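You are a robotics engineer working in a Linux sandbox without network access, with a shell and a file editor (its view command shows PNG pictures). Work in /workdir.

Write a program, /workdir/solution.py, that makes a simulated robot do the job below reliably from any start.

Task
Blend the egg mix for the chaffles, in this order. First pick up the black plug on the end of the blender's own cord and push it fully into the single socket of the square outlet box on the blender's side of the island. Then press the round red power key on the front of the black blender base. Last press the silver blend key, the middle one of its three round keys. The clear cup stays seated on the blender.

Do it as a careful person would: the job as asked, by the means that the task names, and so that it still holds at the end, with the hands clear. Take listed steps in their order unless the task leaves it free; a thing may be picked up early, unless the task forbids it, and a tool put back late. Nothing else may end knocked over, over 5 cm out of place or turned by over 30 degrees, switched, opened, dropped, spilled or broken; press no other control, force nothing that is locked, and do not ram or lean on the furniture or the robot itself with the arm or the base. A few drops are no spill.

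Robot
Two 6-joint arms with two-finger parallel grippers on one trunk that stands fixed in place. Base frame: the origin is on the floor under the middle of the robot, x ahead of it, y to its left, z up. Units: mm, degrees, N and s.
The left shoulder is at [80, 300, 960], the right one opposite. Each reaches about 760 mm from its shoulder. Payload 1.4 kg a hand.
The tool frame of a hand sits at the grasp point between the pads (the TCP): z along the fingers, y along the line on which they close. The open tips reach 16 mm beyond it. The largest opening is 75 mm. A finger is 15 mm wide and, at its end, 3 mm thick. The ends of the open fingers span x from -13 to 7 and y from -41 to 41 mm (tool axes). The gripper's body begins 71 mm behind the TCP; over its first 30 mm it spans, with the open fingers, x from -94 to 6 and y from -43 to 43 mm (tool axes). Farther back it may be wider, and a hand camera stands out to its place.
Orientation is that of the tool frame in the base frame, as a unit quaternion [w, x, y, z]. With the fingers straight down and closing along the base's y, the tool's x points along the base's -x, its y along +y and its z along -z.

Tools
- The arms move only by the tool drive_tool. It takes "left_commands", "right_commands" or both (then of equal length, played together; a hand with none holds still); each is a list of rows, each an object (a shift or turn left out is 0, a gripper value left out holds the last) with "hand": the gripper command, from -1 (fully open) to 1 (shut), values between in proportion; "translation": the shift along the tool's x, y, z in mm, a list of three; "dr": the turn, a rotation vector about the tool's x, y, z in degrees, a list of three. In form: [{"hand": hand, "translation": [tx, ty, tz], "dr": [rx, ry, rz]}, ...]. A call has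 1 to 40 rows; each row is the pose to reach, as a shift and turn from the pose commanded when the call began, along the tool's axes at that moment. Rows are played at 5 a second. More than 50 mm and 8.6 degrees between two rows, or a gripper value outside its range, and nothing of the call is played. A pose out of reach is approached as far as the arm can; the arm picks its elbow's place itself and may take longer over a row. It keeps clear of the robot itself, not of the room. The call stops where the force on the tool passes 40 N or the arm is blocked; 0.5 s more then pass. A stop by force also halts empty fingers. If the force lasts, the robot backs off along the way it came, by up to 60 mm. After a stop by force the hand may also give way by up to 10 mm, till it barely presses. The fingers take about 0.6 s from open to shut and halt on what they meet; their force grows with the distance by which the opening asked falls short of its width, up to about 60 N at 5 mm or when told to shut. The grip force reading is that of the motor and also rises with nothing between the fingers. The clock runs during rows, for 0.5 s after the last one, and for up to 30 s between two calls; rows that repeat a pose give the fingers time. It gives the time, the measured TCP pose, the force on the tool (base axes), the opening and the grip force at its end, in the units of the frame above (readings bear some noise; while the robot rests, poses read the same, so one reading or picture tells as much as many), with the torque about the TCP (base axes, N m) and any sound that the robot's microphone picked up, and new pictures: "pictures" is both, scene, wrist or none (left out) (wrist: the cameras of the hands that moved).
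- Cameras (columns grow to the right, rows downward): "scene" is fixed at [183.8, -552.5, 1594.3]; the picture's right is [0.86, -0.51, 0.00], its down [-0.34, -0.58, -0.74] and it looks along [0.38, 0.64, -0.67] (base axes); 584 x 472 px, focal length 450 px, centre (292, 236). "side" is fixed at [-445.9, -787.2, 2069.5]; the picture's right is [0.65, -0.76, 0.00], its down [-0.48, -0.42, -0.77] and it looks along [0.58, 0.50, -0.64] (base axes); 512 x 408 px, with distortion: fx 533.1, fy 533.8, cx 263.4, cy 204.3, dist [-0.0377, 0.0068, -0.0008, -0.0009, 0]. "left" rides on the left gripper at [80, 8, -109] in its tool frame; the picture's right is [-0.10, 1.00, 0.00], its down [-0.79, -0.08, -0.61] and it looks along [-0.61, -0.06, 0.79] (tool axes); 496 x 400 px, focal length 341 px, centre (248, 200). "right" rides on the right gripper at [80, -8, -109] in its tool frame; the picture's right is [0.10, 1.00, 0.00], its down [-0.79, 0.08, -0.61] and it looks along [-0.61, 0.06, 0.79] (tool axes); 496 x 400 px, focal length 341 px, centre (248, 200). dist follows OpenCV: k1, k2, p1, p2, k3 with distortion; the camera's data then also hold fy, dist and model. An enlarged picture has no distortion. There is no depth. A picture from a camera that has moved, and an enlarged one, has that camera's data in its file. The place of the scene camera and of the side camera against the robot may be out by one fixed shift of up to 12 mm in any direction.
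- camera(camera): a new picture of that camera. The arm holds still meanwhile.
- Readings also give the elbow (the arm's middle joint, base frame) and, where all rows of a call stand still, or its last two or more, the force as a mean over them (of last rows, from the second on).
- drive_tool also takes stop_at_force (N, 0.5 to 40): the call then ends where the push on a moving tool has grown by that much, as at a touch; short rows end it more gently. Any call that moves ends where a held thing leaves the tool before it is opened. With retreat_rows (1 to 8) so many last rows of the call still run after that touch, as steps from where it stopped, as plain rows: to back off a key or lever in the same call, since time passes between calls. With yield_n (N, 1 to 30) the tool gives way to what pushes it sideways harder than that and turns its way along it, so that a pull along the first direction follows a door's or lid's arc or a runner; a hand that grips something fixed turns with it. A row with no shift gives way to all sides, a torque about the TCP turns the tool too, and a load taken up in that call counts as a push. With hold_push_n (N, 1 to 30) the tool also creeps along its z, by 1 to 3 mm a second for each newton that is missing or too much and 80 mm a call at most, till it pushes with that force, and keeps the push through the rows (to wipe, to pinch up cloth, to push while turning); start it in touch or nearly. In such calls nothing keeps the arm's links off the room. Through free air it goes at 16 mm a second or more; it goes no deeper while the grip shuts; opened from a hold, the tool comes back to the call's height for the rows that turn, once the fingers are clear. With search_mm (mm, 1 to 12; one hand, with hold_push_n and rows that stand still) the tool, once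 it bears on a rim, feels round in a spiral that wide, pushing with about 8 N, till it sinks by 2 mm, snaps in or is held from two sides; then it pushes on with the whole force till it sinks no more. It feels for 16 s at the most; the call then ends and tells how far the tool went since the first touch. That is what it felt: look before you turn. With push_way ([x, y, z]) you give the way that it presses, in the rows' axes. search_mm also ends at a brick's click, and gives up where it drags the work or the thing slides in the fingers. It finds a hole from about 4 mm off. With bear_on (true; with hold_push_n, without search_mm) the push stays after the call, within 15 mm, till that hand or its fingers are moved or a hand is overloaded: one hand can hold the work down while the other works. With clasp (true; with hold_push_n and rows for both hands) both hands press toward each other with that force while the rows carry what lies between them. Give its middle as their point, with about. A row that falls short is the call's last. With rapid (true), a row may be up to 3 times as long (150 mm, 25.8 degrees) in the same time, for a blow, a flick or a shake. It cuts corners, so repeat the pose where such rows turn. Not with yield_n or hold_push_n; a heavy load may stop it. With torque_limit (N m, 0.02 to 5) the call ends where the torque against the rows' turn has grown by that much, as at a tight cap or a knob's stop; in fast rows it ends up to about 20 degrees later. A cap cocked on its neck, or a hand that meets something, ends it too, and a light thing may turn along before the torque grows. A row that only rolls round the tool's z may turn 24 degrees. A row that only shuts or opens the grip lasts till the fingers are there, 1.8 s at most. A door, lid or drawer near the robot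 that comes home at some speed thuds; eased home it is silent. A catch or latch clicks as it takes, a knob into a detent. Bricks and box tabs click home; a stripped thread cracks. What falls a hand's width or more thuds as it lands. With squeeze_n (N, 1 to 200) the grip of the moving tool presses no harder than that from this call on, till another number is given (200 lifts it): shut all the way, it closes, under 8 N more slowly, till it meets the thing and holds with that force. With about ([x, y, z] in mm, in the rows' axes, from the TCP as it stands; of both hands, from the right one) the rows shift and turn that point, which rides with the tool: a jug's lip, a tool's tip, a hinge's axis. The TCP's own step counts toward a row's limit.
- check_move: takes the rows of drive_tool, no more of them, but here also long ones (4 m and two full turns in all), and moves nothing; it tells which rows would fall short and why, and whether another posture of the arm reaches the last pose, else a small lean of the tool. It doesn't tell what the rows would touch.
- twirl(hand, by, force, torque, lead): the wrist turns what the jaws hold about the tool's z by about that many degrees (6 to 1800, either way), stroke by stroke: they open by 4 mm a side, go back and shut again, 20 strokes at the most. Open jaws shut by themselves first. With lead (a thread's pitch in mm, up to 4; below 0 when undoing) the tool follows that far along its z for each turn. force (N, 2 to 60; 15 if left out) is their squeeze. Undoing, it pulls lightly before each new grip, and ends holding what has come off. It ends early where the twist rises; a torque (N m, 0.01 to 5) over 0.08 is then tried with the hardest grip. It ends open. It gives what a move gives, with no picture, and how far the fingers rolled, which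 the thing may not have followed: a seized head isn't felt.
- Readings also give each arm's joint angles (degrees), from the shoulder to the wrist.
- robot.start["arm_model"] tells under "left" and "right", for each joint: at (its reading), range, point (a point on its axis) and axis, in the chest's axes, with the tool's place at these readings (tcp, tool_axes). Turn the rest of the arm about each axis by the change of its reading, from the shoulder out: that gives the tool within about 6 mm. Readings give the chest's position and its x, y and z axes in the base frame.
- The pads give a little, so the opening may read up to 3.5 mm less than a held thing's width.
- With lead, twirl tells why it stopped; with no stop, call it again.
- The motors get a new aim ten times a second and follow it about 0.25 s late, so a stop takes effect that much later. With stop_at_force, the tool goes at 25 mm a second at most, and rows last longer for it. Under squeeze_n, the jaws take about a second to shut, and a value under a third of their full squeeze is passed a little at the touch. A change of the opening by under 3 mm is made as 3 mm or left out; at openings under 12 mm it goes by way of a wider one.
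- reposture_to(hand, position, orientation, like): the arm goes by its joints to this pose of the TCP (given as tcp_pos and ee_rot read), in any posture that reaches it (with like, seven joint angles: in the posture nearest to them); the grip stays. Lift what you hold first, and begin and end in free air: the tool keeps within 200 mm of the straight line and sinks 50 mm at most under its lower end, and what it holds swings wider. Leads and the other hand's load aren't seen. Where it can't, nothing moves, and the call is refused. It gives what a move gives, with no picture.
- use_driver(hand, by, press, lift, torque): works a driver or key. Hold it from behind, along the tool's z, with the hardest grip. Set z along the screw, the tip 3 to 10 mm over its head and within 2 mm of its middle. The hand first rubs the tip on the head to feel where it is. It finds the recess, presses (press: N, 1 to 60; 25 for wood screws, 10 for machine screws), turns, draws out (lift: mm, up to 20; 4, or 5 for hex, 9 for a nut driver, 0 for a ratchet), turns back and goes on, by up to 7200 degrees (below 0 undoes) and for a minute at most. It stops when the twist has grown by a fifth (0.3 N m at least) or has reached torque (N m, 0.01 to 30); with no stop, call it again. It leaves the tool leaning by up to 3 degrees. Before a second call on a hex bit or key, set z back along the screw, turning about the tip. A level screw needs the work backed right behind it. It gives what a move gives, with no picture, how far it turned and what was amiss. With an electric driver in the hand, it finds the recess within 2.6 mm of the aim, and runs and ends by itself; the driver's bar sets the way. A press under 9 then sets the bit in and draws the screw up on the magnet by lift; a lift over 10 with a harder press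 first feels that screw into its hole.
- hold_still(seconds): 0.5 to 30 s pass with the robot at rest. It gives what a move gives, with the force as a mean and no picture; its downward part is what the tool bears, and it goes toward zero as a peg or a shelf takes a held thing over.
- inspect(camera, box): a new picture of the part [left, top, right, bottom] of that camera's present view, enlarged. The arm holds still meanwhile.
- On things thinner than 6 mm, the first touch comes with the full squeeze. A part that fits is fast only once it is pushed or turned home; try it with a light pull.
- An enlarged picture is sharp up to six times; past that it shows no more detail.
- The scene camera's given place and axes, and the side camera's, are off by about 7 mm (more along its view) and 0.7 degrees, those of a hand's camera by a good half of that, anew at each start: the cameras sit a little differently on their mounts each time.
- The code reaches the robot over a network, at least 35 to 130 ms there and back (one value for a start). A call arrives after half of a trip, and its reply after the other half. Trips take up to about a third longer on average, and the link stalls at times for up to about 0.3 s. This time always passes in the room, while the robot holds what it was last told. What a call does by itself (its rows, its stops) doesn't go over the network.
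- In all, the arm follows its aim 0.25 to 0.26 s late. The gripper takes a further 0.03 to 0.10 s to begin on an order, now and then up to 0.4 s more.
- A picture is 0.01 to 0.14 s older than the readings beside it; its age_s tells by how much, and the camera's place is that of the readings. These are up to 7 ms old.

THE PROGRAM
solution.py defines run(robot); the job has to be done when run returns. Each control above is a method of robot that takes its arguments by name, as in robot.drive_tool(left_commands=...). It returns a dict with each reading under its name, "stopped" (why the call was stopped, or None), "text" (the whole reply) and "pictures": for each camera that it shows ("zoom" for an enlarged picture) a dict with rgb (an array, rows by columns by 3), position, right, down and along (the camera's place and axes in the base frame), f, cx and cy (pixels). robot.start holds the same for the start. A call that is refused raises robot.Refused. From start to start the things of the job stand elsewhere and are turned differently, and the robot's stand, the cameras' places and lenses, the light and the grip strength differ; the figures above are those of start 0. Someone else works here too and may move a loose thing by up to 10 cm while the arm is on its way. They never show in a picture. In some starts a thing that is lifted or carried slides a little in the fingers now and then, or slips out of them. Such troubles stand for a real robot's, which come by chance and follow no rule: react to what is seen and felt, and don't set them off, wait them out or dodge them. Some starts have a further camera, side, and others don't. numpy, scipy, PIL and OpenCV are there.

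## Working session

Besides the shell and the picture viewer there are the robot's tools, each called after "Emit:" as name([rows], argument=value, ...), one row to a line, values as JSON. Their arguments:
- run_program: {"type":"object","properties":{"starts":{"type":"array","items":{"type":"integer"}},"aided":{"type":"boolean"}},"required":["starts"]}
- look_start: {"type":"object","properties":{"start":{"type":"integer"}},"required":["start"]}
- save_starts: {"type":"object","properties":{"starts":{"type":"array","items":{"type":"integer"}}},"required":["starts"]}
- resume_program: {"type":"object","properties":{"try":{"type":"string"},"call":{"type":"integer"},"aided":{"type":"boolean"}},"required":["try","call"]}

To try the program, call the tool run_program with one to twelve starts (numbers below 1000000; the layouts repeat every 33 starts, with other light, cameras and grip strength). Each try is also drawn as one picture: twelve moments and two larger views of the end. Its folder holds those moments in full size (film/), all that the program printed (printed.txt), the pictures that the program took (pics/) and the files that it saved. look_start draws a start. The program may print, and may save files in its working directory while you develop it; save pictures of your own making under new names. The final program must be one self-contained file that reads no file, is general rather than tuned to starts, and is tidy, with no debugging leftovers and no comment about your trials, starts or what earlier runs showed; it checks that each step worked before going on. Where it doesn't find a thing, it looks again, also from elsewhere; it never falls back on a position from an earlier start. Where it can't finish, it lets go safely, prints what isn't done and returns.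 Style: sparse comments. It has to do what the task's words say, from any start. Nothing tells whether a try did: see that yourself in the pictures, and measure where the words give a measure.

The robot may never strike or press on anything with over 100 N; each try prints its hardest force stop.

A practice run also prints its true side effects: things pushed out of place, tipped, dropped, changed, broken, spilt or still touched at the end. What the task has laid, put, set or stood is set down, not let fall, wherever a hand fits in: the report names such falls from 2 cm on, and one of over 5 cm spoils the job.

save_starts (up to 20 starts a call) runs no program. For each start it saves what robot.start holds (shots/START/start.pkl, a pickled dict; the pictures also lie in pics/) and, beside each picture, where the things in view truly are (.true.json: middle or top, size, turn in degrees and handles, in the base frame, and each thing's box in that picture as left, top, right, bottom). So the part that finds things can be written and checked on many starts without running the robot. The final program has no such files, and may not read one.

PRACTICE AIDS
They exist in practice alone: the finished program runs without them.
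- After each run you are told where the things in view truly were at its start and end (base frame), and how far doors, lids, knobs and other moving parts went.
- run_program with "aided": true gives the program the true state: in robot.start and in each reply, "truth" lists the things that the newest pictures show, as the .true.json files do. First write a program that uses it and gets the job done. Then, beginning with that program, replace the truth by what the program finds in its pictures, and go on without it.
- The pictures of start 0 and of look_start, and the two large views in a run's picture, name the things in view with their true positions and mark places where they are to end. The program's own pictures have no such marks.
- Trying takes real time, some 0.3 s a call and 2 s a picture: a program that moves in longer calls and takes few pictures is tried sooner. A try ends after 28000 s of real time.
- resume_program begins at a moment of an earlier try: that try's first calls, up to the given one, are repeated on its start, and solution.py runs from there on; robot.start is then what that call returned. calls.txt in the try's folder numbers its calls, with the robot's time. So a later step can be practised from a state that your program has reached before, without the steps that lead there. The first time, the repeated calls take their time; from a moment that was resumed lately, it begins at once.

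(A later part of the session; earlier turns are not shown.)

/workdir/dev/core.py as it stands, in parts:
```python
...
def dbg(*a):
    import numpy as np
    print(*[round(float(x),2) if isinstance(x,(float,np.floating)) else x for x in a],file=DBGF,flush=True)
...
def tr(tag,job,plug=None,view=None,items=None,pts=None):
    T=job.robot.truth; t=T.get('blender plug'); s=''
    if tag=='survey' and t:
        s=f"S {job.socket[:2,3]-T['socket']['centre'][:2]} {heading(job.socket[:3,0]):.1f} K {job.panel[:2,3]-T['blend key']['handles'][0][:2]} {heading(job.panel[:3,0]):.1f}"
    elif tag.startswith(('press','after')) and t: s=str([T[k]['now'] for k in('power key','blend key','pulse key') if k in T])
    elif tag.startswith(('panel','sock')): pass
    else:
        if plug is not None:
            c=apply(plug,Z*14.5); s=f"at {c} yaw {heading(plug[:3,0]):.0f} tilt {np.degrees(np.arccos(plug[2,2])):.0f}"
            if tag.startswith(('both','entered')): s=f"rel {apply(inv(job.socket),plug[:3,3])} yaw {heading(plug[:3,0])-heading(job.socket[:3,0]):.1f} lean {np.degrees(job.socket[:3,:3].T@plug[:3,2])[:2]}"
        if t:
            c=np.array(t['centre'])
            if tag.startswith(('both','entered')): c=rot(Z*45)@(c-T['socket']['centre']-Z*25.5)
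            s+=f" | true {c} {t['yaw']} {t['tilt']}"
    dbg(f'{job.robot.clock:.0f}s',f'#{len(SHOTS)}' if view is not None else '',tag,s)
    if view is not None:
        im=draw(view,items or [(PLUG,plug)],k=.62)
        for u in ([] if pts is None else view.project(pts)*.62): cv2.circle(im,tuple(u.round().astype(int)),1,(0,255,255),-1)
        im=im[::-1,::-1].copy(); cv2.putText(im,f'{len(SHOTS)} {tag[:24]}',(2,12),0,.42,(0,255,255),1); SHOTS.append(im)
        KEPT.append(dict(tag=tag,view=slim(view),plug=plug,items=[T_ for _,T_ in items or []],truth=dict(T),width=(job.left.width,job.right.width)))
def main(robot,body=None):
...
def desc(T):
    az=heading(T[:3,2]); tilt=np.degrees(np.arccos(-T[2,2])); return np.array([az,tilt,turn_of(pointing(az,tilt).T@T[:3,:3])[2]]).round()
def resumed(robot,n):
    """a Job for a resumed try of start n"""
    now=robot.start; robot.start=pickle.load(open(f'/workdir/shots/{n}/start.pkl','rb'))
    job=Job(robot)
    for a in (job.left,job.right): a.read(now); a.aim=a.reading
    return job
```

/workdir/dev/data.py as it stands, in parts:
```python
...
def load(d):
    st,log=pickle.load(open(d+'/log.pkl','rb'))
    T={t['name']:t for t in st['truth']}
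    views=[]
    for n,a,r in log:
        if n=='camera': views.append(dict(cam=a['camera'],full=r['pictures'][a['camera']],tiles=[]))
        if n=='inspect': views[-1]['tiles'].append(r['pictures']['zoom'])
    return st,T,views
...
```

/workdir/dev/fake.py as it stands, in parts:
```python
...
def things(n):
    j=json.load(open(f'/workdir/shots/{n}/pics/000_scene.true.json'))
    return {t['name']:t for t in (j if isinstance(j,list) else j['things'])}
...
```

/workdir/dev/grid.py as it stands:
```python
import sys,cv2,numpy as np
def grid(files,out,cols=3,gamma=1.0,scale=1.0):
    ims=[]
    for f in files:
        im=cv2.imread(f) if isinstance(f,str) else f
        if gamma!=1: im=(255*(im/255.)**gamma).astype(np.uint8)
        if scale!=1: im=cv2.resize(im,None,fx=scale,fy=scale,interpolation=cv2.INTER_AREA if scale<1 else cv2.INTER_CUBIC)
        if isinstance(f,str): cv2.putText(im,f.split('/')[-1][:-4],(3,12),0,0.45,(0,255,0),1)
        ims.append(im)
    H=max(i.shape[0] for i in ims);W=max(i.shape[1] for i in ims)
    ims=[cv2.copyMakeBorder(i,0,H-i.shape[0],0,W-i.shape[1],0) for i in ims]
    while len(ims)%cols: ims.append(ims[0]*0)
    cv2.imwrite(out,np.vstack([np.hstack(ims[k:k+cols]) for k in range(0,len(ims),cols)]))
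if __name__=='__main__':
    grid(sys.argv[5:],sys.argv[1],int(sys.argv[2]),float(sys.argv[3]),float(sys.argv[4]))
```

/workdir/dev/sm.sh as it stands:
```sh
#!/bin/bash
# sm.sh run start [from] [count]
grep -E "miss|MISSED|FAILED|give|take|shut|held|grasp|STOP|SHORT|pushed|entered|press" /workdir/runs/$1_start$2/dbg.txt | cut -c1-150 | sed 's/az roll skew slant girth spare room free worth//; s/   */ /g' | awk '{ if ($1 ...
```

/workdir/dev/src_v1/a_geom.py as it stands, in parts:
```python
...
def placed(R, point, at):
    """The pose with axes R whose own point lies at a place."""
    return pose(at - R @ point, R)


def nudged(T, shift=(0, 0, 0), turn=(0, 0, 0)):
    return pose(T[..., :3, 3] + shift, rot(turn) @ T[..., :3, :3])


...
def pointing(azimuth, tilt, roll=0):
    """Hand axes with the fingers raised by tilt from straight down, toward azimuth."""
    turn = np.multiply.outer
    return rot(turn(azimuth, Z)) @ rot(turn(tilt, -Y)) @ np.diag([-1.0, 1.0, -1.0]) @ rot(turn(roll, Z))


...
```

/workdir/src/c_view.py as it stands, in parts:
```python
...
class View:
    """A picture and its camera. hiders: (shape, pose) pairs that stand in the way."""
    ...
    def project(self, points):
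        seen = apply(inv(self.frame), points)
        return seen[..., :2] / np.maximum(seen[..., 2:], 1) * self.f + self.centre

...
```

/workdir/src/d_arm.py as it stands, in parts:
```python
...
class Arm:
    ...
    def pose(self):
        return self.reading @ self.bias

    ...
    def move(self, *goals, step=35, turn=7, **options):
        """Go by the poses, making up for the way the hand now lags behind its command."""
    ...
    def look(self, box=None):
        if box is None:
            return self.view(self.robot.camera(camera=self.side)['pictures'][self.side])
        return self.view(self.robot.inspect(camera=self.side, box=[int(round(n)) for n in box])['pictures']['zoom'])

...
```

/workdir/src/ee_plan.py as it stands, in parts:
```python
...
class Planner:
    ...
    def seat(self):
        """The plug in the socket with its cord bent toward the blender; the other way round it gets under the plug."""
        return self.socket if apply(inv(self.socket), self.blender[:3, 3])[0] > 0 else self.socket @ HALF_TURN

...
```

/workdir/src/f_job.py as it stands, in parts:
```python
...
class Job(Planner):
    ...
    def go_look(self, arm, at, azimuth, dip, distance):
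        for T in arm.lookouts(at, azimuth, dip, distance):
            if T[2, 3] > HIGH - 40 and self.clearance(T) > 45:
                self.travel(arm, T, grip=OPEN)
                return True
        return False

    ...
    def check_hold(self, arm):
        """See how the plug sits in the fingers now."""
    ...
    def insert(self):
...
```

View /workdir/start0/pics/000_scene.png

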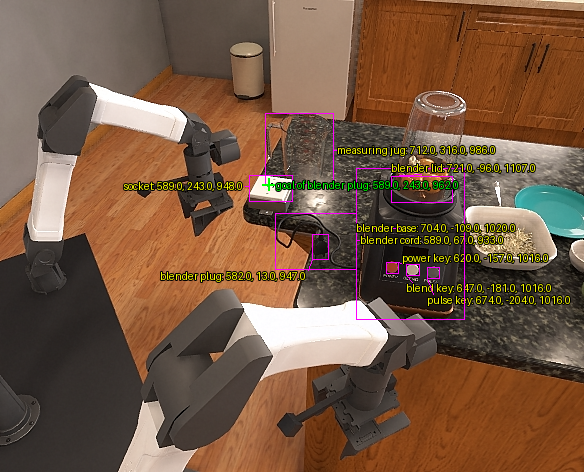

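```bash
cd /workdir; dev/sm.sh 022 18 1 30; echo; dev/sm.sh 022 13 1 30; grep -n "#" runs/022_start18/dbg.txt | cut -c1-110 | sed -n 1,50p
```

```text
 grasp [ 2. 0. 7. -44.6 20. 42.1 7.9 17.8 4.9]
 grasp [ 2. 0. 7.2 -47.1 20. 42.6 6.1 18.5 2.2]
[6.2 3.7 82.5]
 grasp [ 2. 0. 6.4 -47.2 20. 42.6 6.1 18.5 2.8]
[-5.4-1.5 35.3] [2.4 -1.3 15.9][0.60.6 1.7] 
38s shut 18.9 | true [541. -27. 929.] 171.0 95
 held [ 4.7 -0.4 1. ] -34.23 [ 0. -1. 0.]
 give L [-76. 87. 92.] R [70. 70. -0.] cord [0.3 0.9 0.1] hook [ 0.9 -0.3 -0. ] [ 577.7 -12.8 1039.9] 6
 held [ 2.8 -0.8 3. ] -33.47 [ 0. -1. 0.]
[-12.21.1 60.5] [-2.14.4 30.2] [3. 1.5 12.8][-0.60.6 -1.8] 
62s shut 22.2 | true [ 574. -3. 1050.] 153.0 88
 held [-17.6 -0.1 31.6] 149.77 [-1. 0. -0.]
 take L [-65. 77. -68.] R [55. 85. 0.] cord [0.5 0.7 0.4] hook [ 0.8 -0.6 -0. ] [ 583.2 -9.6 1045.7] 20
 held [-18.1 -0.4 32.4] 149.74 [-1. 0. -0.]
[-0.712.4 78.7] [8.5 1.6 33.1][-0.61.9 13.4] [0.4 -1.7 0.7]
87s shut 18.9 | true [ 579. 2. 1045.] 146.0 71
 held [ 0.5 -0.2 -0.4] 59.71 [-0. 1. 0.]
119s entered rel [ 0.3 0.7 10.3] yaw -0.8 lean [-0.7 0.5] | true [ 0. 0. 12.5] 134.0 1
STOP left stopped in row 14 (left hand): the arm was blocked; the commanded pose is now the measured one
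pushed 28 nan
STOP left stopped in row 15 (left hand): the arm was blocked; the commanded pose is now the measured one
pushed 31 nan
STOP left stopped in row 13 (left hand): the arm was blocked; the commanded pose is now the measured one
pushed 34 5.72
STOP left stopped in row 13 (left hand): the arm was blocked; the commanded pose is now the measured one
pushed 36 5.92
MISSED the plug did not go home
 give L [-46. 98. -63.] R [ 70. 85. -20.] cord [0.2 0.9 0.3] hook [-0.9 0.3 -0.3] [ 549.1 24.6 1052.3] 4
 held [-4.9 -0.4 1.2] 55.95 [ 0.1 -1. -0. ]
[1.9 10.3 62.8][-0.14.9 38.4] [0.6 -1.9 12.2][-0.50.7 -1.4] 

 grasp [-14. 15. 16.8 58.7 20. 56.8 8.2 1.9 -14.9]
 grasp [-14. 15. 17. 58.9 20. 54.9 4. 2.2 -19. ]
[16.20.7 86. ]
 grasp [-14. 15. 16. 58.9 20. 55.7 4. 1.4 -19.5]
[0.6 5.3 41.5][-3.63.1 25.5] [-4.83.5 2.1] [-3.25. -1. ]
38s shut 19.2 | true [687. 77. 951.] -19.0 16
 held [-2. -0.2 1.5] 73.57 [-0. -1. 0.]
 give L [-36. 93. -93.] R [70. 85. -0.] cord [ 0.3 0.9 -0.1] hook [-0.9 0.3 0. ] [ 588.8 64.8 1048.1] 4
 held [-2.1 -0.6 2.1] 73.02 [ 0. -1. 0.]
[-0.2 -16.4 71.3][4.1 2.6 38.2][0.4 -1. 13.7][0.3 1.1 -0.9]
61s shut 22.4 | true [ 598. 82. 1034.] -18.0 95
 held [ 0.1 0.2 29.2] -179.45 [ 1. -0. -0.]
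 take L [ -67. 84. -100.] R [ 55. 85. 100.] cord [ 0.6 0.8 -0.1] hook [ 0.2 -0. 1. ] [ 591.4 63.7 1048.3] 32
 held [ 0.3 0.3 28.7] -178.93 [1. 0. 0.]
[15.42.7 66.7] [6.6 -4.8 39.1][-1.41. 14.3] [5.1 -5.9 -1.4][-2.-3.6 0.1] 
92s shut 32.0 | true [ 587. 83. 1061.] 156.0 92
 held [-2.5 -2.5 -1.6] 62.64 [-1. 0.1 -0.1]
134s entered rel [-0.1 2.7 6.7] yaw -2.0 lean [-0.2 -1.1] | true [-0. 1.4 8.5] 135.0 3
STOP left stopped in row 13 (left hand): the arm was blocked (hand on something outside); the commanded pose is now the measured one
pushed 28 6.57
STOP left stopped in row 13 (left hand): the arm was blocked; the commanded pose is now the measured one
pushed 31 6.14
STOP left stopped in row 12 (left hand): the arm was blocked; the commanded pose is now the measured one
pushed 34 4.65
STOP left stopped in row 11 (left hand): the arm was blocked; the commanded pose is now the measured one
pushed 36 5.28
MISSED the plug did not go home
 give L [-79. 91. -78.] R [ 70. 100. 80.] cord [0.7 0.7 0.2] hook [ 0.2 0.1 -1. ] [ 592.6 62.6 1051.4] 6
 held [-6.3 -0.9 -1.9] 56.95 [ 1. 0. -0.]
[-28.-17. 74.] [1.9 0.1 39.[-2.90.6 11.9] [2. -0.2 -1.9]
6:12s #0 guess 0.81 0.67 1.09 x-11 at [539.9 -21.4 931.6] yaw 127 tilt 94 | true [540. -25. 929.] 129.0 95
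7:12s #1 guess 0.81 0.82 1.09 x-11 at [542.9 -26.7 933. ] yaw 125 tilt 94 | true [540. -25. 929.] 129.0 95
8:12s #2 guess 0.59 0.27 0.71 x2 at [531.  -67.8 913.7] yaw 44 tilt 49 | true [540. -25. 929.] 129.0 95
9:12s #3 guess 0.59 0.56 0.71 x2 at [536.  -34.1 944.1] yaw 45 tilt 51 | true [540. -25. 929.] 129.0 95
10:12s #4 guess 0.58 0.48 0.91 x15 at [548.1 -18.9 915.4] yaw -84 tilt 88 | true [540. -25. 929.] 129.0 95
11:12s #5 guess 0.58 0.64 0.91 x15 at [556.   -2.  915.9] yaw -86 tilt 96 | true [540. -25. 929.] 129.0 95
13:30s #6 see left 0.76 0.58 off [ 4.4  3.6  0.2 -0.1 -2.5  0.4] at [544.4 -17.9 931.2] yaw -42 tilt 97 | true
16:33s #7 see left 0.75 0.50 off [ 0.7 -0.2 -0.5  1.  -0.   0.8] at [545.1 -18.3 929.4] yaw -36 tilt 97 | true
19:35s #8 see left 0.75 0.53 off [-0.6 -0.2 -0.4 -0.6  0.1 -0.3] at [544.6 -18.4 929.6] yaw -39 tilt 97 | true
21:37s #9 see left 0.77 0.57 off [ 0.4 -0.4 -0.2 -0.1 -0.1  0.1] at [545.  -18.8 929.4] yaw -40 tilt 97 | true
24:40s #10 see left 0.81 0.58 off [-2.7 -0.7 -7.8 -0.2 13.  -1.5] at [541.7 -20.  985.4] yaw -174 tilt 84 | tr
27:49s #11 see left 0.83 0.66 off [-2.2 -2.4 -0.5  0.3 -0.6  0.8] at [ 579.3   -1.6 1040.7] yaw -19 tilt 85 | 
29:54s #12 see right 0.90 0.77 off [-0.3 -0.8 -0.1  1.   0.7  0.1] at [ 578.    -4.  1054.2] yaw -26 tilt 86 |
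31:55s #13 see right 0.91 0.79 off [-0.1 -0.1 -0.   0.6  1.4  0.5] at [ 577.3   -7.7 1051.7] yaw -28 tilt 87 |
33:58s #14 see right 0.90 0.76 off [-0.7 -1.1 -0.2  0.7  2.   0.3] at [ 576.7   -7.5 1050.9] yaw -27 tilt 88 |
35:61s #15 see right 0.88 0.68 off [-0.9 -1.4 -0.3  0.6  1.2  0.5] at [ 577.4   -7.  1051.9] yaw -28 tilt 87 |
38:67s #16 see right 0.89 0.70 off [ 3.8  6.7  1.1  4.8 -2.2 -0.2] at [ 581.7    0.2 1053.9] yaw -28 tilt 82 |
41:70s #17 see right 0.88 0.29 off [ 1.5  1.7  0.7  0.2  0.2 -0.5] at [ 591.5    2.8 1050.7] yaw -36 tilt 65 |
43:76s #18 see left 0.67 0.54 off [-14.4   9.9   1.2  -3.5  -5.8   9.7] at [ 590.9    3.1 1044.2] yaw -36 tilt
45:78s #19 see left 0.79 0.69 off [-5.4  6.   2.4 -5.7 -7.6 -2.5] at [ 586.1    5.7 1045.2] yaw -32 tilt 70 | 
47:81s #20 see left 0.76 0.65 off [-4.9  2.1 -0.7  2.   2.1 -6.2] at [ 587.2    6.7 1042.8] yaw -30 tilt 71 | 
49:85s #21 see left 0.86 0.79 off [-4.4  0.6 -1.3  3.8  2.7  8. ] at [ 586.3    6.  1042.7] yaw -37 tilt 72 | 
52:94s #22 see left 0.93 0.77 off [-1.3  1.   0.2 -0.2 -0.1 -2.1] at [ 585.4    6.7 1041.3] yaw -32 tilt 71 | 
54:102s #23 sock left 0.86 [-0.8  0.4 -0.3 -2.   0.1 -0.5] 
55:102s #24 sock right 0.67 [ 3.  -5.8  3.  -0.4  0.4  0.1] 
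56:102s #25 both 0.79 rel [-0.9 -2.8 46.8] yaw -0.9 lean [ 2.8 -0.5] | true [ 0.  -2.8 46.5] 135.0 3
57:102s #26 both 0.84 rel [-0.9 -2.8 46.8] yaw -0.9 lean [ 2.8 -0.5] | true [ 0.  -2.8 46.5] 135.0 3
58:105s #27 both 0.79 rel [-1.5  0.5 48.1] yaw 1.5 lean [-1.2 -1.5] | true [-2.1  0.7 48.5] 136.0 2
59:105s #28 both 0.81 rel [-1.5  0.5 48.1] yaw 1.5 lean [-1.2 -1.5] | true [-2.1  0.7 48.5] 136.0 2
60:108s #29 both 0.85 rel [ 1.8  1.5 25.2] yaw 0.5 lean [-0.2 -0.6] | true [ 2.1  2.1 25.5] 135.0 0
61:108s #30 both 0.79 rel [ 1.8  1.5 25.2] yaw 0.5 lean [-0.2 -0.6] | true [ 2.1  2.1 25.5] 135.0 0
62:110s #31 both 0.85 rel [ 0.2 -1.9 23.6] yaw -0.5 lean [0.  0.2] | true [ 0.  -1.4 23.5] 134.0 0
63:110s #32 both 0.81 rel [ 0.2 -1.9 23.6] yaw -0.5 lean [0.  0.2] | true [ 0.  -1.4 23.5] 134.0 0
64:113s #33 both 0.83 rel [-1.6 -0.6 21.8] yaw 0.1 lean [0.2 0.2] | true [-1.4 -0.  21.5] 134.0 0
65:113s #34 both 0.80 rel [-1.6 -0.6 21.8] yaw 0.1 lean [0.2 0.2] | true [-1.4 -0.  21.5] 134.0 0
66:115s #35 both 0.85 rel [-0.3  0.4 22.2] yaw -0.2 lean [ 0.2 -0.1] | true [ 0.   0.  22.5] 134.0 0
67:115s #36 both 0.82 rel [-0.3  0.4 22.2] yaw -0.2 lean [ 0.2 -0.1] | true [ 0.   0.  22.5] 134.0 0
70:123s #37 sock left 0.76 [-1.9  5.2  0.3 -1.1  0.   2.8] 
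71:123s #38 sock right 0.73 [ 0.7 -0.6  0.   0.1 -0.  -0.2] 
72:123s #39 both out 0.52 rel [-0.3  0.8  5.6] yaw -1.6 lean [-1.7 -1.4] | true [-0.7  0.7  5.5] 135.0 2
73:123s #40 both out 0.52 rel [-0.3  0.8  5.6] yaw -1.6 lean [-1.7 -1.4] | true [-0.7  0.7  5.5] 135.0 2
76:133s #41 sock left 0.69 [-1.3  1.7 -0.6  0.6 -0.1 -1. ] 
77:133s #42 sock right 0.73 [ 0.3 -0.3 -0.  -0.  -0.  -0.1] 
78:133s #43 both out 0.53 rel [-0.2 -0.2  5.2] yaw 0.1 lean [-1.9 -3.2] | true [-0.7  0.7  5.5] 135.0 2
79:133s #44 both out 0.53 rel [-0.2 -0.2  5.2] yaw 0.1 lean [-1.9 -3.2] | true [-0.7  0.7  5.5] 135.0 2
82:142s #45 sock left 0.74 [ 1.7 -2.2 -0.3 -0.5 -0.   0.7] 
83:142s #46 sock right 0.74 [ 0.5  0.3 -0.1  0.1 -0.  -0.2] 
84:142s #47 both out 0.68 rel [ 0.3 -2.5  5.7] yaw -0.1 lean [-2.6  0.7] | true [-0.7  0.7  5.5] 135.0 2
85:142s #48 both out 0.68 rel [ 0.3 -2.5  5.7] yaw -0.1 lean [-2.6  0.7] | true [-0.7  0.7  5.5] 135.0 2
88:151s #49 sock left 0.71 [ 1.8 -1.5  0.5 -0.4  0.2  4.1] 
```

View /workdir/runs/022_start18/shots.png

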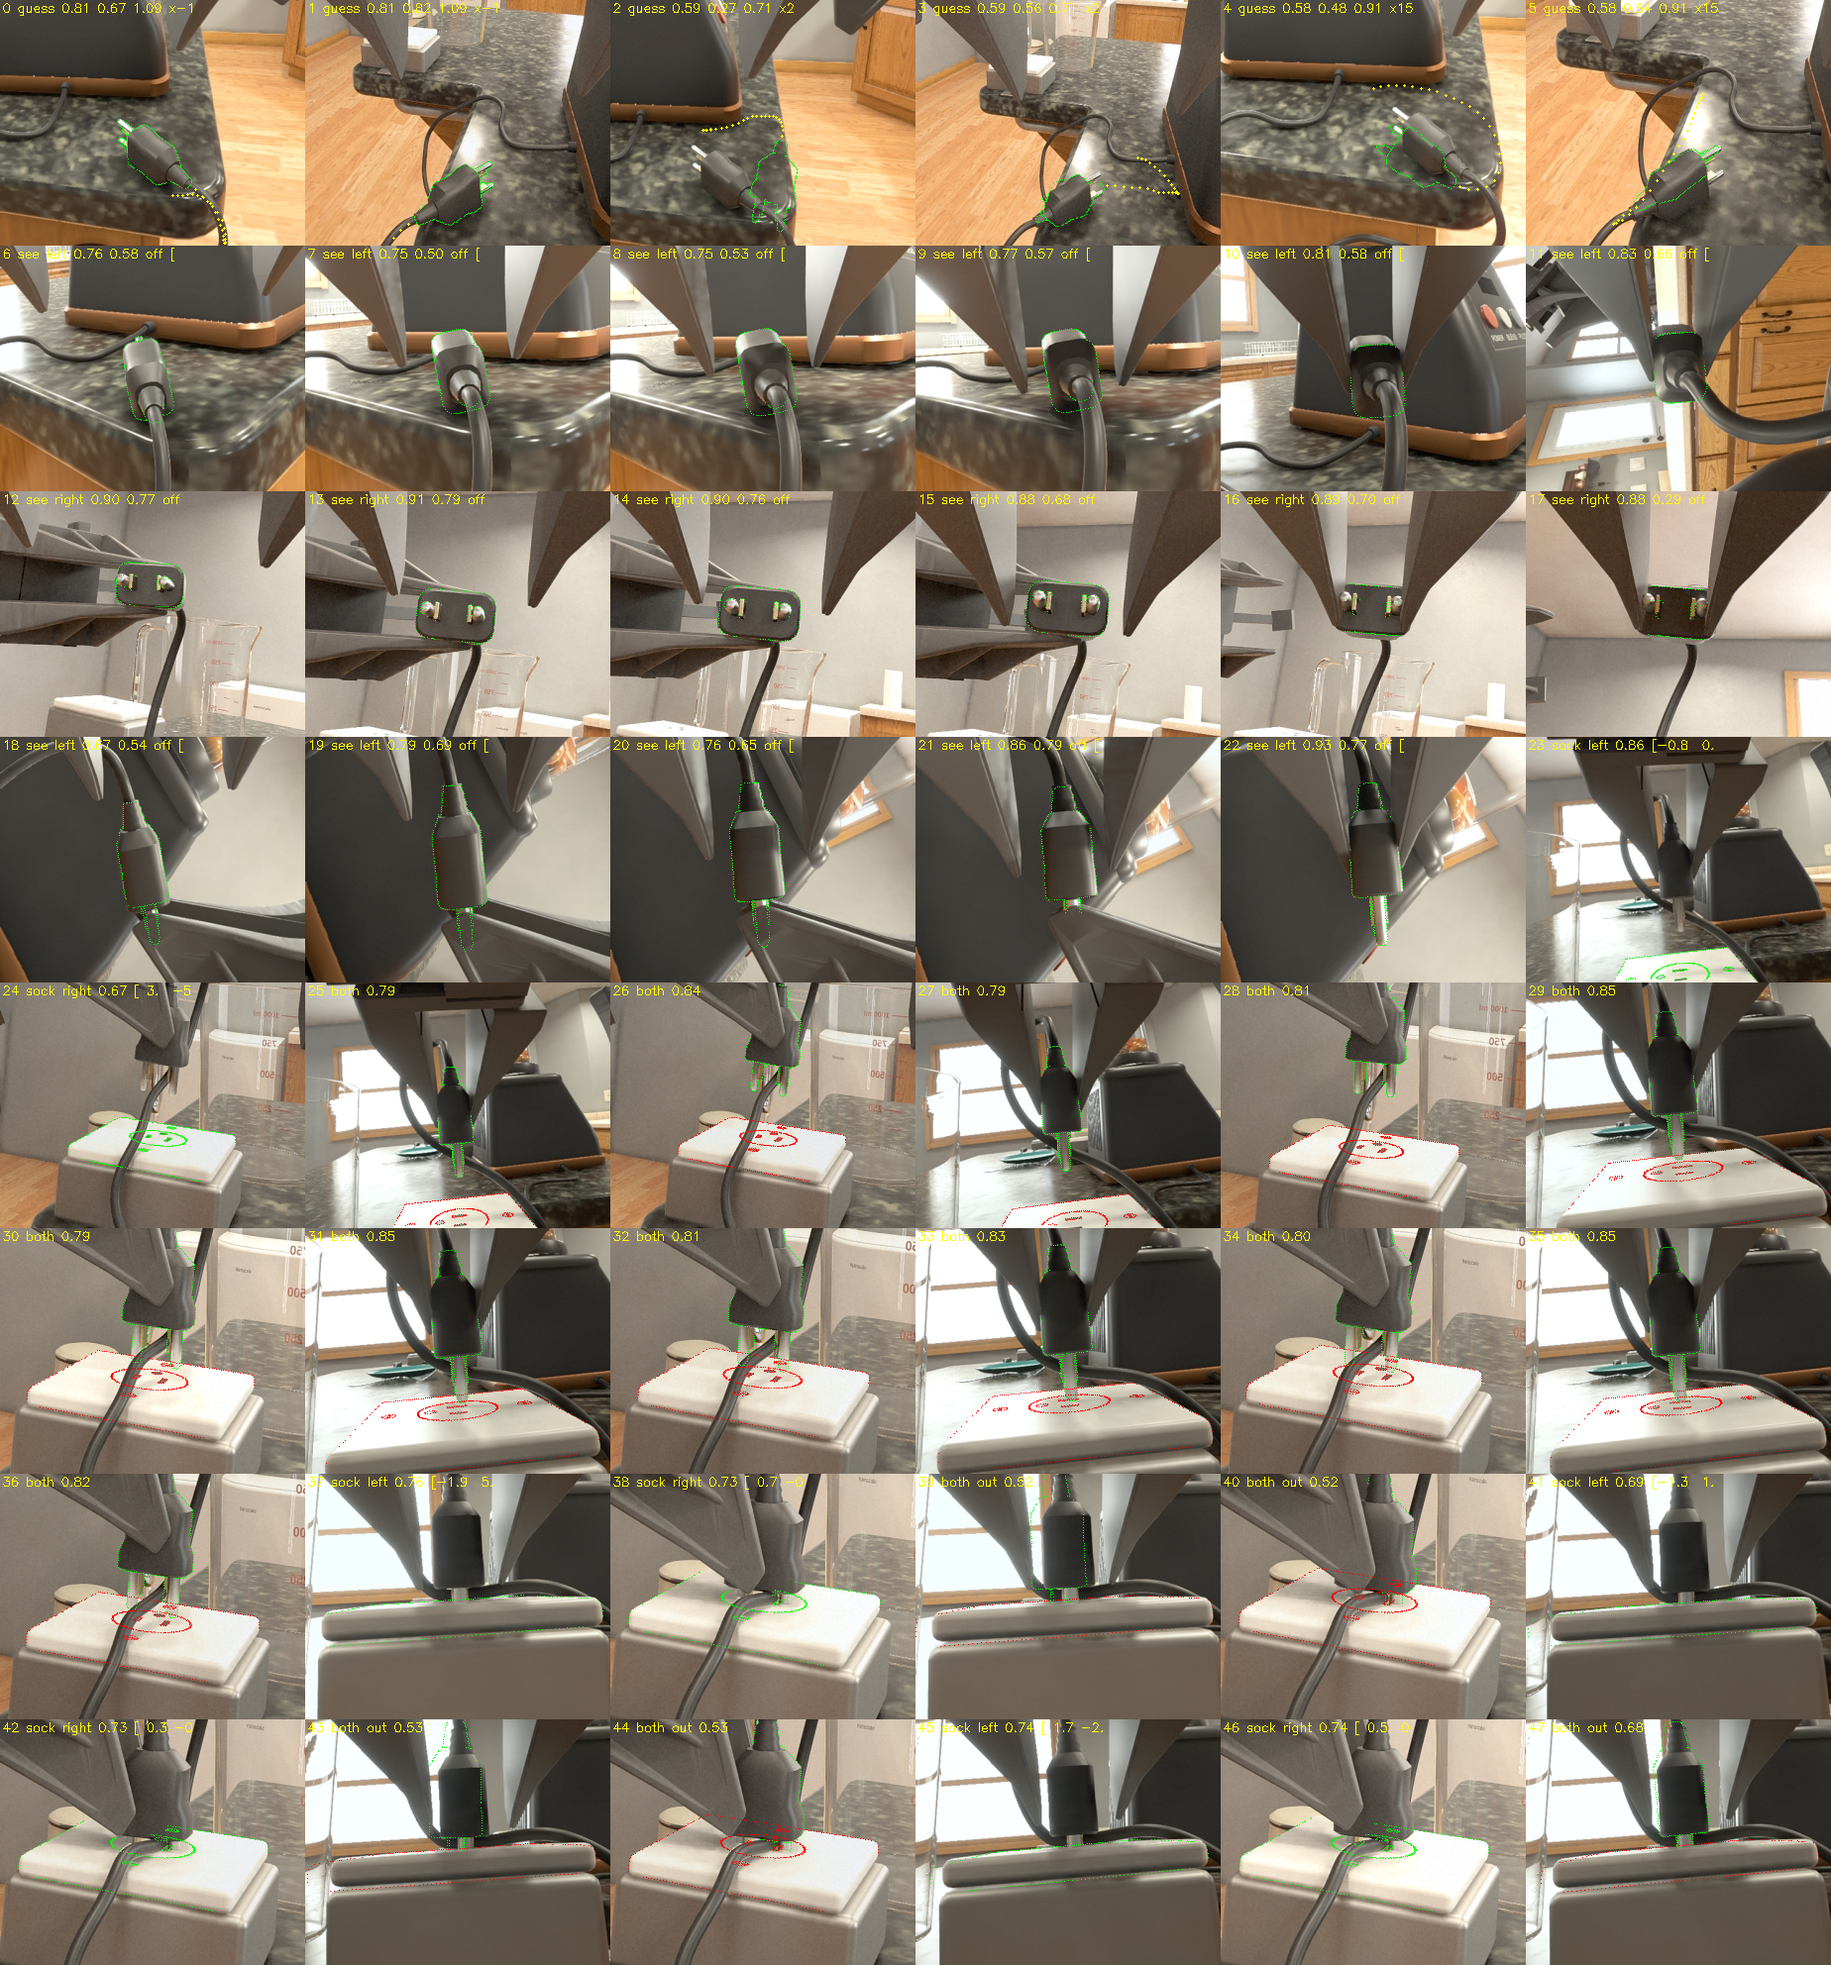

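```bash
cd /workdir; cat dev/rec.py; awk 'NR>=45 && NR<=85' runs/022_start18/calls.txt | cut -c1-120; cat dev/e3.py; cat dev/exp.py | head -40
```

```text
import pickle
class Rec:
    """wraps robot; logs calls"""
    def __init__(s,r):
        s.r=r; s.start=dict(r.start); s.log=[]; s.Refused=r.Refused; s.truth={}; s.clock=0; s.heard=[]
        if 'arm_model' not in s.start:
            st=pickle.load(open('/workdir/shots/0/start.pkl','rb'))
            s.start['arm_model']=st['arm_model']
        s.note(s.start)
    def note(s,r):
        for t in r.get('truth',[]) or []: s.truth[t['name']]=t
        s.clock=r.get('clock',s.clock)
        if r.get('heard'): s.heard.append((s.clock,r['heard']))
    def __getattr__(s,n):
        f=getattr(s.r,n)
        def g(**k):
            r=f(**k); s.note(r); return r
        return g
45 59.6 s drive_tool
46 60.6 s drive_tool
47 60.6 s inspect
48 62.4 s drive_tool
49 64.6 s drive_tool
50 67.2 s drive_tool
51 67.2 s inspect
52 69.1 s drive_tool
53 70.1 s drive_tool
54 70.2 s inspect
55 76.2 s drive_tool
56 76.3 s inspect
57 78.3 s drive_tool
58 78.4 s inspect
59 80.3 s drive_tool
60 81.3 s drive_tool
61 81.3 s inspect
62 83.0 s drive_tool
63 84.0 s drive_tool
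64 85.0 s drive_tool
65 85.0 s inspect
66 87.1 s drive_tool
67 88.5 s drive_tool
68 90.8 s drive_tool
69 94.0 s drive_tool
70 94.0 s inspect
71 97.7 s drive_tool
72 98.7 s drive_tool
73 102.0 s drive_tool
74 102.1 s inspect
75 102.3 s inspect
76 105.2 s drive_tool
77 105.2 s inspect
78 105.3 s inspect
79 107.7 s drive_tool
80 107.7 s inspect
81 107.8 s inspect
82 110.2 s drive_tool
83 110.2 s inspect
84 110.3 s inspect
85 112.6 s drive_tool
import sys; sys.path.insert(0,'/workdir/dev')
import core
from core import *
def body(robot):
    job=core.Job(robot); job.survey()
    middle = apply(job.blender, [-165, -15, 25]); ahead = heading(job.blender[:3, 0])
    out=dict(socket=job.socket,blender=job.blender,panel=job.panel,views=[],middle=middle)
    for arm,turn,dip in ((job.left,15,38),(job.right,92,32),(job.left,-20,30),(job.right,70,45),(job.left,50,38)):
        if not job.go_look(arm,middle,ahead+turn,dip,340): continue
        tiles=[slim(arm.look(np.tile(arm.size,2)*box)) for box in ([0,0,.57,.57],[.43,0,1,.57])]
        c=np.array(robot.truth['blender plug']['centre'],float)
        out['views'].append(dict(side=arm.side,turn=turn,tiles=tiles,wide=slim(arm.zoom(c+Z*22,175)),near=slim(arm.zoom(c,110)) if len(out['views'])<2 else None))
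    out['truth']=dict(robot.truth)
    pickle.dump(out,open('out.pkl','wb'))
def run(robot): core.main(robot,body)
from core import *
from rec import Rec
def zoom(r,cam,at,size,hiders=()):
    v=View(r.camera(camera=cam)['pictures'][cam]); u=v.project(at)
    h=min(max(size*v.f/np.linalg.norm(at-v.eye)/v.size[1],1/6),1)*v.size/2
    u=np.clip(u,h,v.size-h)
    return View(r.inspect(camera=cam,box=[int(x) for x in np.r_[u-h,u+h].round()])['pictures']['zoom'],hiders)
def search(v,sh,T,n,step,**k):
    best=[]
    for i in range(-n,n+1):
        for j in range(-n,n+1):
            A,_=fit([v],sh,nudged(T,v.frame[:3,:2]@[i*step,j*step]),blur=(3,2,1.2,.7,.4,.2),**k); best.append((support(v,sh,A)[0],A))
    return max(best,key=lambda b:b[0])
class Seer:
    def __init__(s,r,S): s.r=r; s.S=S; s.reg=None; s.grip=None
    def __call__(s,L,tag=''):
        S=s.S; v=zoom(s.r,'left',S[:3,3]+Z*25,95); B=(3,2,1.2,.7,.4,.2); sc=0
        if s.reg is not None: T=fit([v],SOCKET,s.reg,trust=(10,3),blur=B)[0]; sc=support(v,SOCKET,T)[0]
        if sc<.5: sc,T=search(v,SOCKET,S,2,4,trust=(10,3))
        s.reg=T; v.shift(S@inv(T)); H=S@inv(T)@L.pose
        if s.grip is None: _,P=search(v,PLUG,pose(H[:3,3]-Z*17,S[:3,:3]),2,3,trust=(10,6))
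        else: P=fit([v],PLUG,H@s.grip,trust=(10,6),blur=B)[0]
        s.grip=inv(H)@P; t=s.r.truth['blender plug']
        print(tag,f's{sc:.2f} p{support(v,PLUG,P)[0]:.2f}',offset(S,P),'true',np.array(t['centre'])-S[:3,3]-Z*14.5,t['yaw'],t['tilt'])
        return P
def extra(r): return {k:v for k,v in r.items() if not k.startswith(('left','right','chest','stopped in','stops so','clock')) and k not in('text','truth','pictures') and v}
```

View /workdir/runs/022_start18/film/05_115s.png

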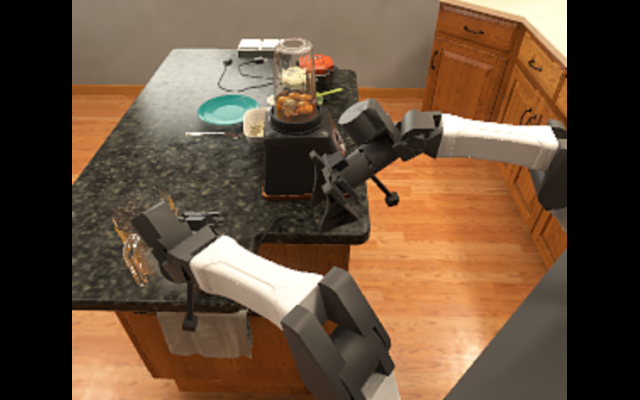

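```bash
cd /workdir; grep survey runs/022_start18/dbg.txt runs/022_start13/dbg.txt runs/022_start2/dbg.txt; grep -n "s see left\|shut" runs/022_start13/dbg.txt | cut -c1-60 | sed -n 1,22p; awk 'NR>=62 && NR<=80' runs/022_start13/calls.txt | tr '\n' ';'
cat > dev/e4.py <<'E'
import sys; sys.path.insert(0,'/workdir/dev')
import core
from core import *
from grid import grid
IMS=[]
def setup(robot,n,az):
    job=resumed(robot,n)
    T={t['name']:t for t in json.load(open(f'/workdir/shots/{n}/pics/000_scene.true.json'))} if 0 else None
    robot.camera(camera='scene'); T=robot.truth
    job.socket=pose([*T['socket']['centre'][:2],959],rot(Z*-45))
    job.panel=pose([*T['blend key']['handles'][0][:2],1017],rot(Z*-41)@PANEL_SLOPE)
    job.blender=pose([*job.panel[:2,3],WORKTOP],rot(Z*-41))@pose(Y*BASE_BEHIND_KEYS)
    if az is not None:
        job.left.held=inv(placed(pointing(az,58),PAD,WAIST)); job.check_hold(job.left)
    return job
def snap(job,tag,at=None):
    at=job.socket[:3,3]+[10,-50,40] if at is None else at
    v=View(job.robot.start['pictures']['scene']); u=v.project(at); h=v.size*.17
    a=job.robot.inspect(camera='scene',box=[int(x) for x in np.r_[u-h,u+h]])['pictures']['zoom']['rgb']
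    b=job.right.look().rgb[::-1,::-1]
    for im in (a,b):
        im=cv2.resize((255*(im[:,:,::-1]/255.)**.7).astype(np.uint8),(434,350),interpolation=cv2.INTER_AREA)
        cv2.putText(im,tag,(2,14),0,.5,(0,255,255),1); IMS.append(im)
    grid(IMS,'cord.png',4)
    dbg(tag,job.left.pose[:3,3],desc(job.left.pose),job.left.width)
def body(robot):
    job=setup(robot,18,0); left=job.left
    def at(d,turn=0): return nudged(job.seat,np.array(d,float),Z*turn)@inv(left.held)
    job.go_look(job.right,job.seat[:3,3]+[0,-30,60],62,22,400)
    snap(job,'start')
    left.move(nudged(left.pose,Z*90)); snap(job,'up')
    left.move(at([20,-130,170])); snap(job,'half way')
    left.move(at([0,0,170])); snap(job,'over 170')
    left.move(at([0,0,100])); snap(job,'over 100')
    left.move(at([0,0,38])); snap(job,'over 38')
    left.move(at([0,0,130]),at([-40,70,110])); snap(job,'beyond 110')
    left.move(at([-40,70,35])); snap(job,'beyond 35')
    left.move(at([0,0,30])); snap(job,'back 30')
def run(robot): core.main(robot,body)
E
cat > solution.py <<'E'
import sys; sys.path.insert(0,'/workdir/dev')
from e4 import run
E
```

```text
runs/022_start18/dbg.txt:8s  survey S [1.9 0.4] -45.0 K [ 0.2 -3.3] -41.8
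runs/022_start13/dbg.txt:9s  survey S [ 0.8 -0.3] -45.1 K [2.3 1.3] -42.1
runs/022_start2/dbg.txt:8s  survey S [ 1.9 -5. ] -47.1 K [-2.6  2.7] -40.9
21:38s  shut 19.2  | true [687.  77. 951.] -19.0 16
35:61s  shut 22.4  | true [ 598.   82. 1034.] -18.0 95
51:92s  shut 32.0  | true [ 587.   83. 1061.] 156.0 92
96:201s  shut 22.4  | true [ 617.   78. 1049.] 23.0 81
110:226s  shut 29.0  | true [ 611.   45. 1041.] -16.0 76
62 81.9 s drive_tool;63 82.1 s inspect;64 83.2 s drive_tool;65 84.3 s drive_tool;66 85.3 s drive_tool;67 85.5 s inspect;68 91.7 s drive_tool;69 93.1 s drive_tool;70 95.5 s drive_tool;71 99.5 s drive_tool;72 99.7 s inspect;73 104.6 s drive_tool;74 105.6 s drive_tool;75 106.7 s drive_tool;76 106.8 s inspect;77 109.5 s drive_tool;78 109.6 s inspect;79 112.5 s drive_tool;80 112.6 s inspect;
```

Emit:
resume_program(try="022_start18", call=70, aided=true)

```text
start 18: the program ran to its end; ended at 112 s after 29 calls; force stops 0; side effects: blender plug is still touched; picture: runs/023_start18/film.png
truly, at the start (base frame, mm): blender plug middle [540.0, -25.0, 929.0], turned 129.0 degrees; socket middle [624.0, 278.0, 948.0], turned 135.0 degrees; power key middle [655.0, -122.0, 1016.0], slid to -0.0 (shut 0.0, open 2.0); blend key middle [682.0, -145.0, 1016.0], slid to -0.0 (shut 0.0, open 2.0); blender cord middle [583.0, 52.0, 879.0]; pulse key middle [710.0, -169.0, 1016.0], slid to -0.0 (shut 0.0, open 2.0); measuring jug middle [747.0, 351.0, 986.0], turned 135.0 degrees; blender base middle [740.0, -74.0, 1020.0], turned 139.0 degrees
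truly, at the end (base frame, mm): blender plug middle [615.0, 278.0, 1015.0], turned 135.0 degrees; socket middle [624.0, 278.0, 948.0], turned 135.0 degrees; power key middle [655.0, -122.0, 1016.0], slid to -0.0 (shut 0.0, open 2.0); blend key middle [682.0, -145.0, 1016.0], slid to -0.0 (shut 0.0, open 2.0); blender cord middle [689.0, 165.0, 960.0]; measuring jug middle [747.0, 351.0, 986.0], turned 135.0 degrees; blender lid middle [756.0, -60.0, 1107.0], turned 139.0 degrees; blender cup middle [756.0, -60.0, 1195.0], turned 139.0 degrees; blender base middle [740.0, -74.0, 1020.0], turned 139.0 degrees; pulse key middle [710.0, -169.0, 1016.0], slid to -0.0 (shut 0.0, open 2.0)
truly, parts that move: power key slides from 0 (shut) to 2 (open) mm: -0 at the start, -0 to -0 on the way, -0 at the end; blend key slides from 0 (shut) to 2 (open) mm: -0 at the start, -0 to -0 on the way, -0 at the end; pulse key slides from 0 (shut) to 2 (open) mm: -0 at the start, -0 to -0 on the way, -0 at the end
```

View /workdir/runs/023_start18/cord.png

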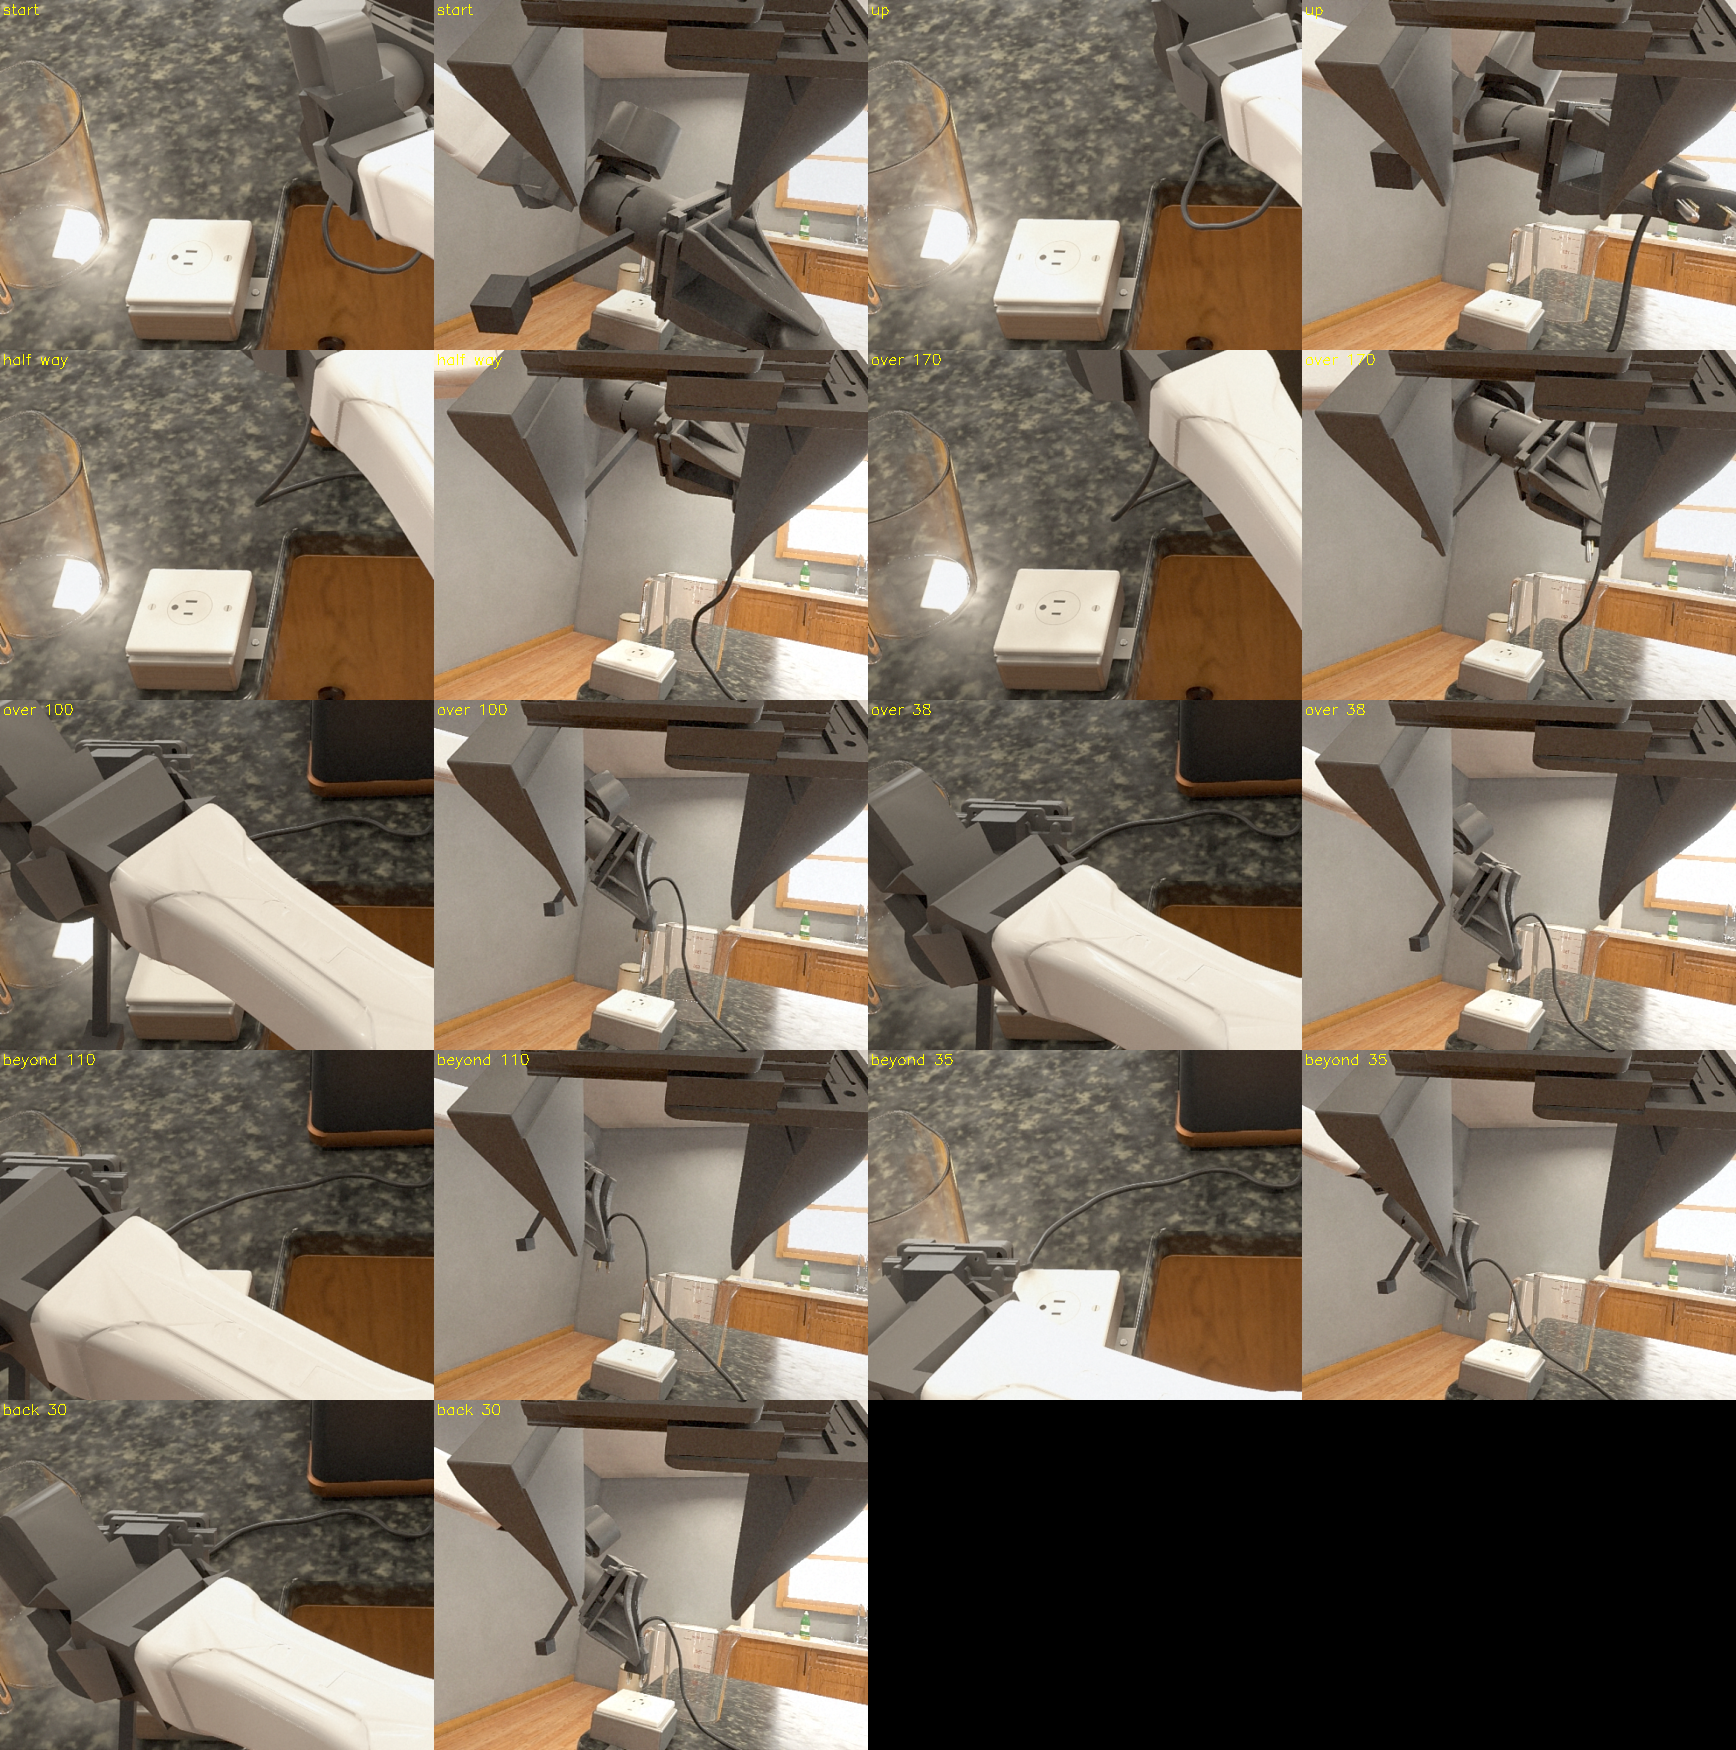

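```bash
cd /workdir; cat runs/023_start18/dbg.txt | cut -c1-140
```

```text
calib left 0.96 [-2.3  1.5  4.6  0.2  0.1 -0.1]
calib right 0.94 [ 0.8 -2.3 -1.6 -0.   0.1 -0. ]
94s #0 see left 0.93 0.76 off [-1.5  1.1  0.5 -0.2 -0.1 -1.9] at [ 584.9    3.3 1040.3] yaw -34 tilt 71 | true [ 579.    2. 1044.] 146.0 71
   held [ 0.5 -0.1 -0.5] 59.67 [-0.  1.  0.]
start [ 583.1   14.1 1043.3] [-63.  78. -75.] 18.9
up [ 586.7   13.1 1116.7] [-63.  77. -76.] 18.9
half way [ 610.    92.7 1146. ] [-52.  68. -33.] 18.9
over 170 [ 615.9  117.7 1133.9] [-51.  66. -29.] 18.9
over 100 [ 618.8  284.4 1076.9] [-45.  59.  -1.] 18.9
over 38 [ 621.7  283.6 1024.3] [-44.  60.   1.] 18.9
beyond 110 [ 578.9  353.9 1092.5] [-44.  60.   1.] 18.9
beyond 35 [ 578.4  352.7 1019.4] [-44.  60.  -0.] 18.9
back 30 [ 613.2  282.  1018.2] [-44.  60.   0.] 18.9
cpu 2.79 real 324.01 heard []
```

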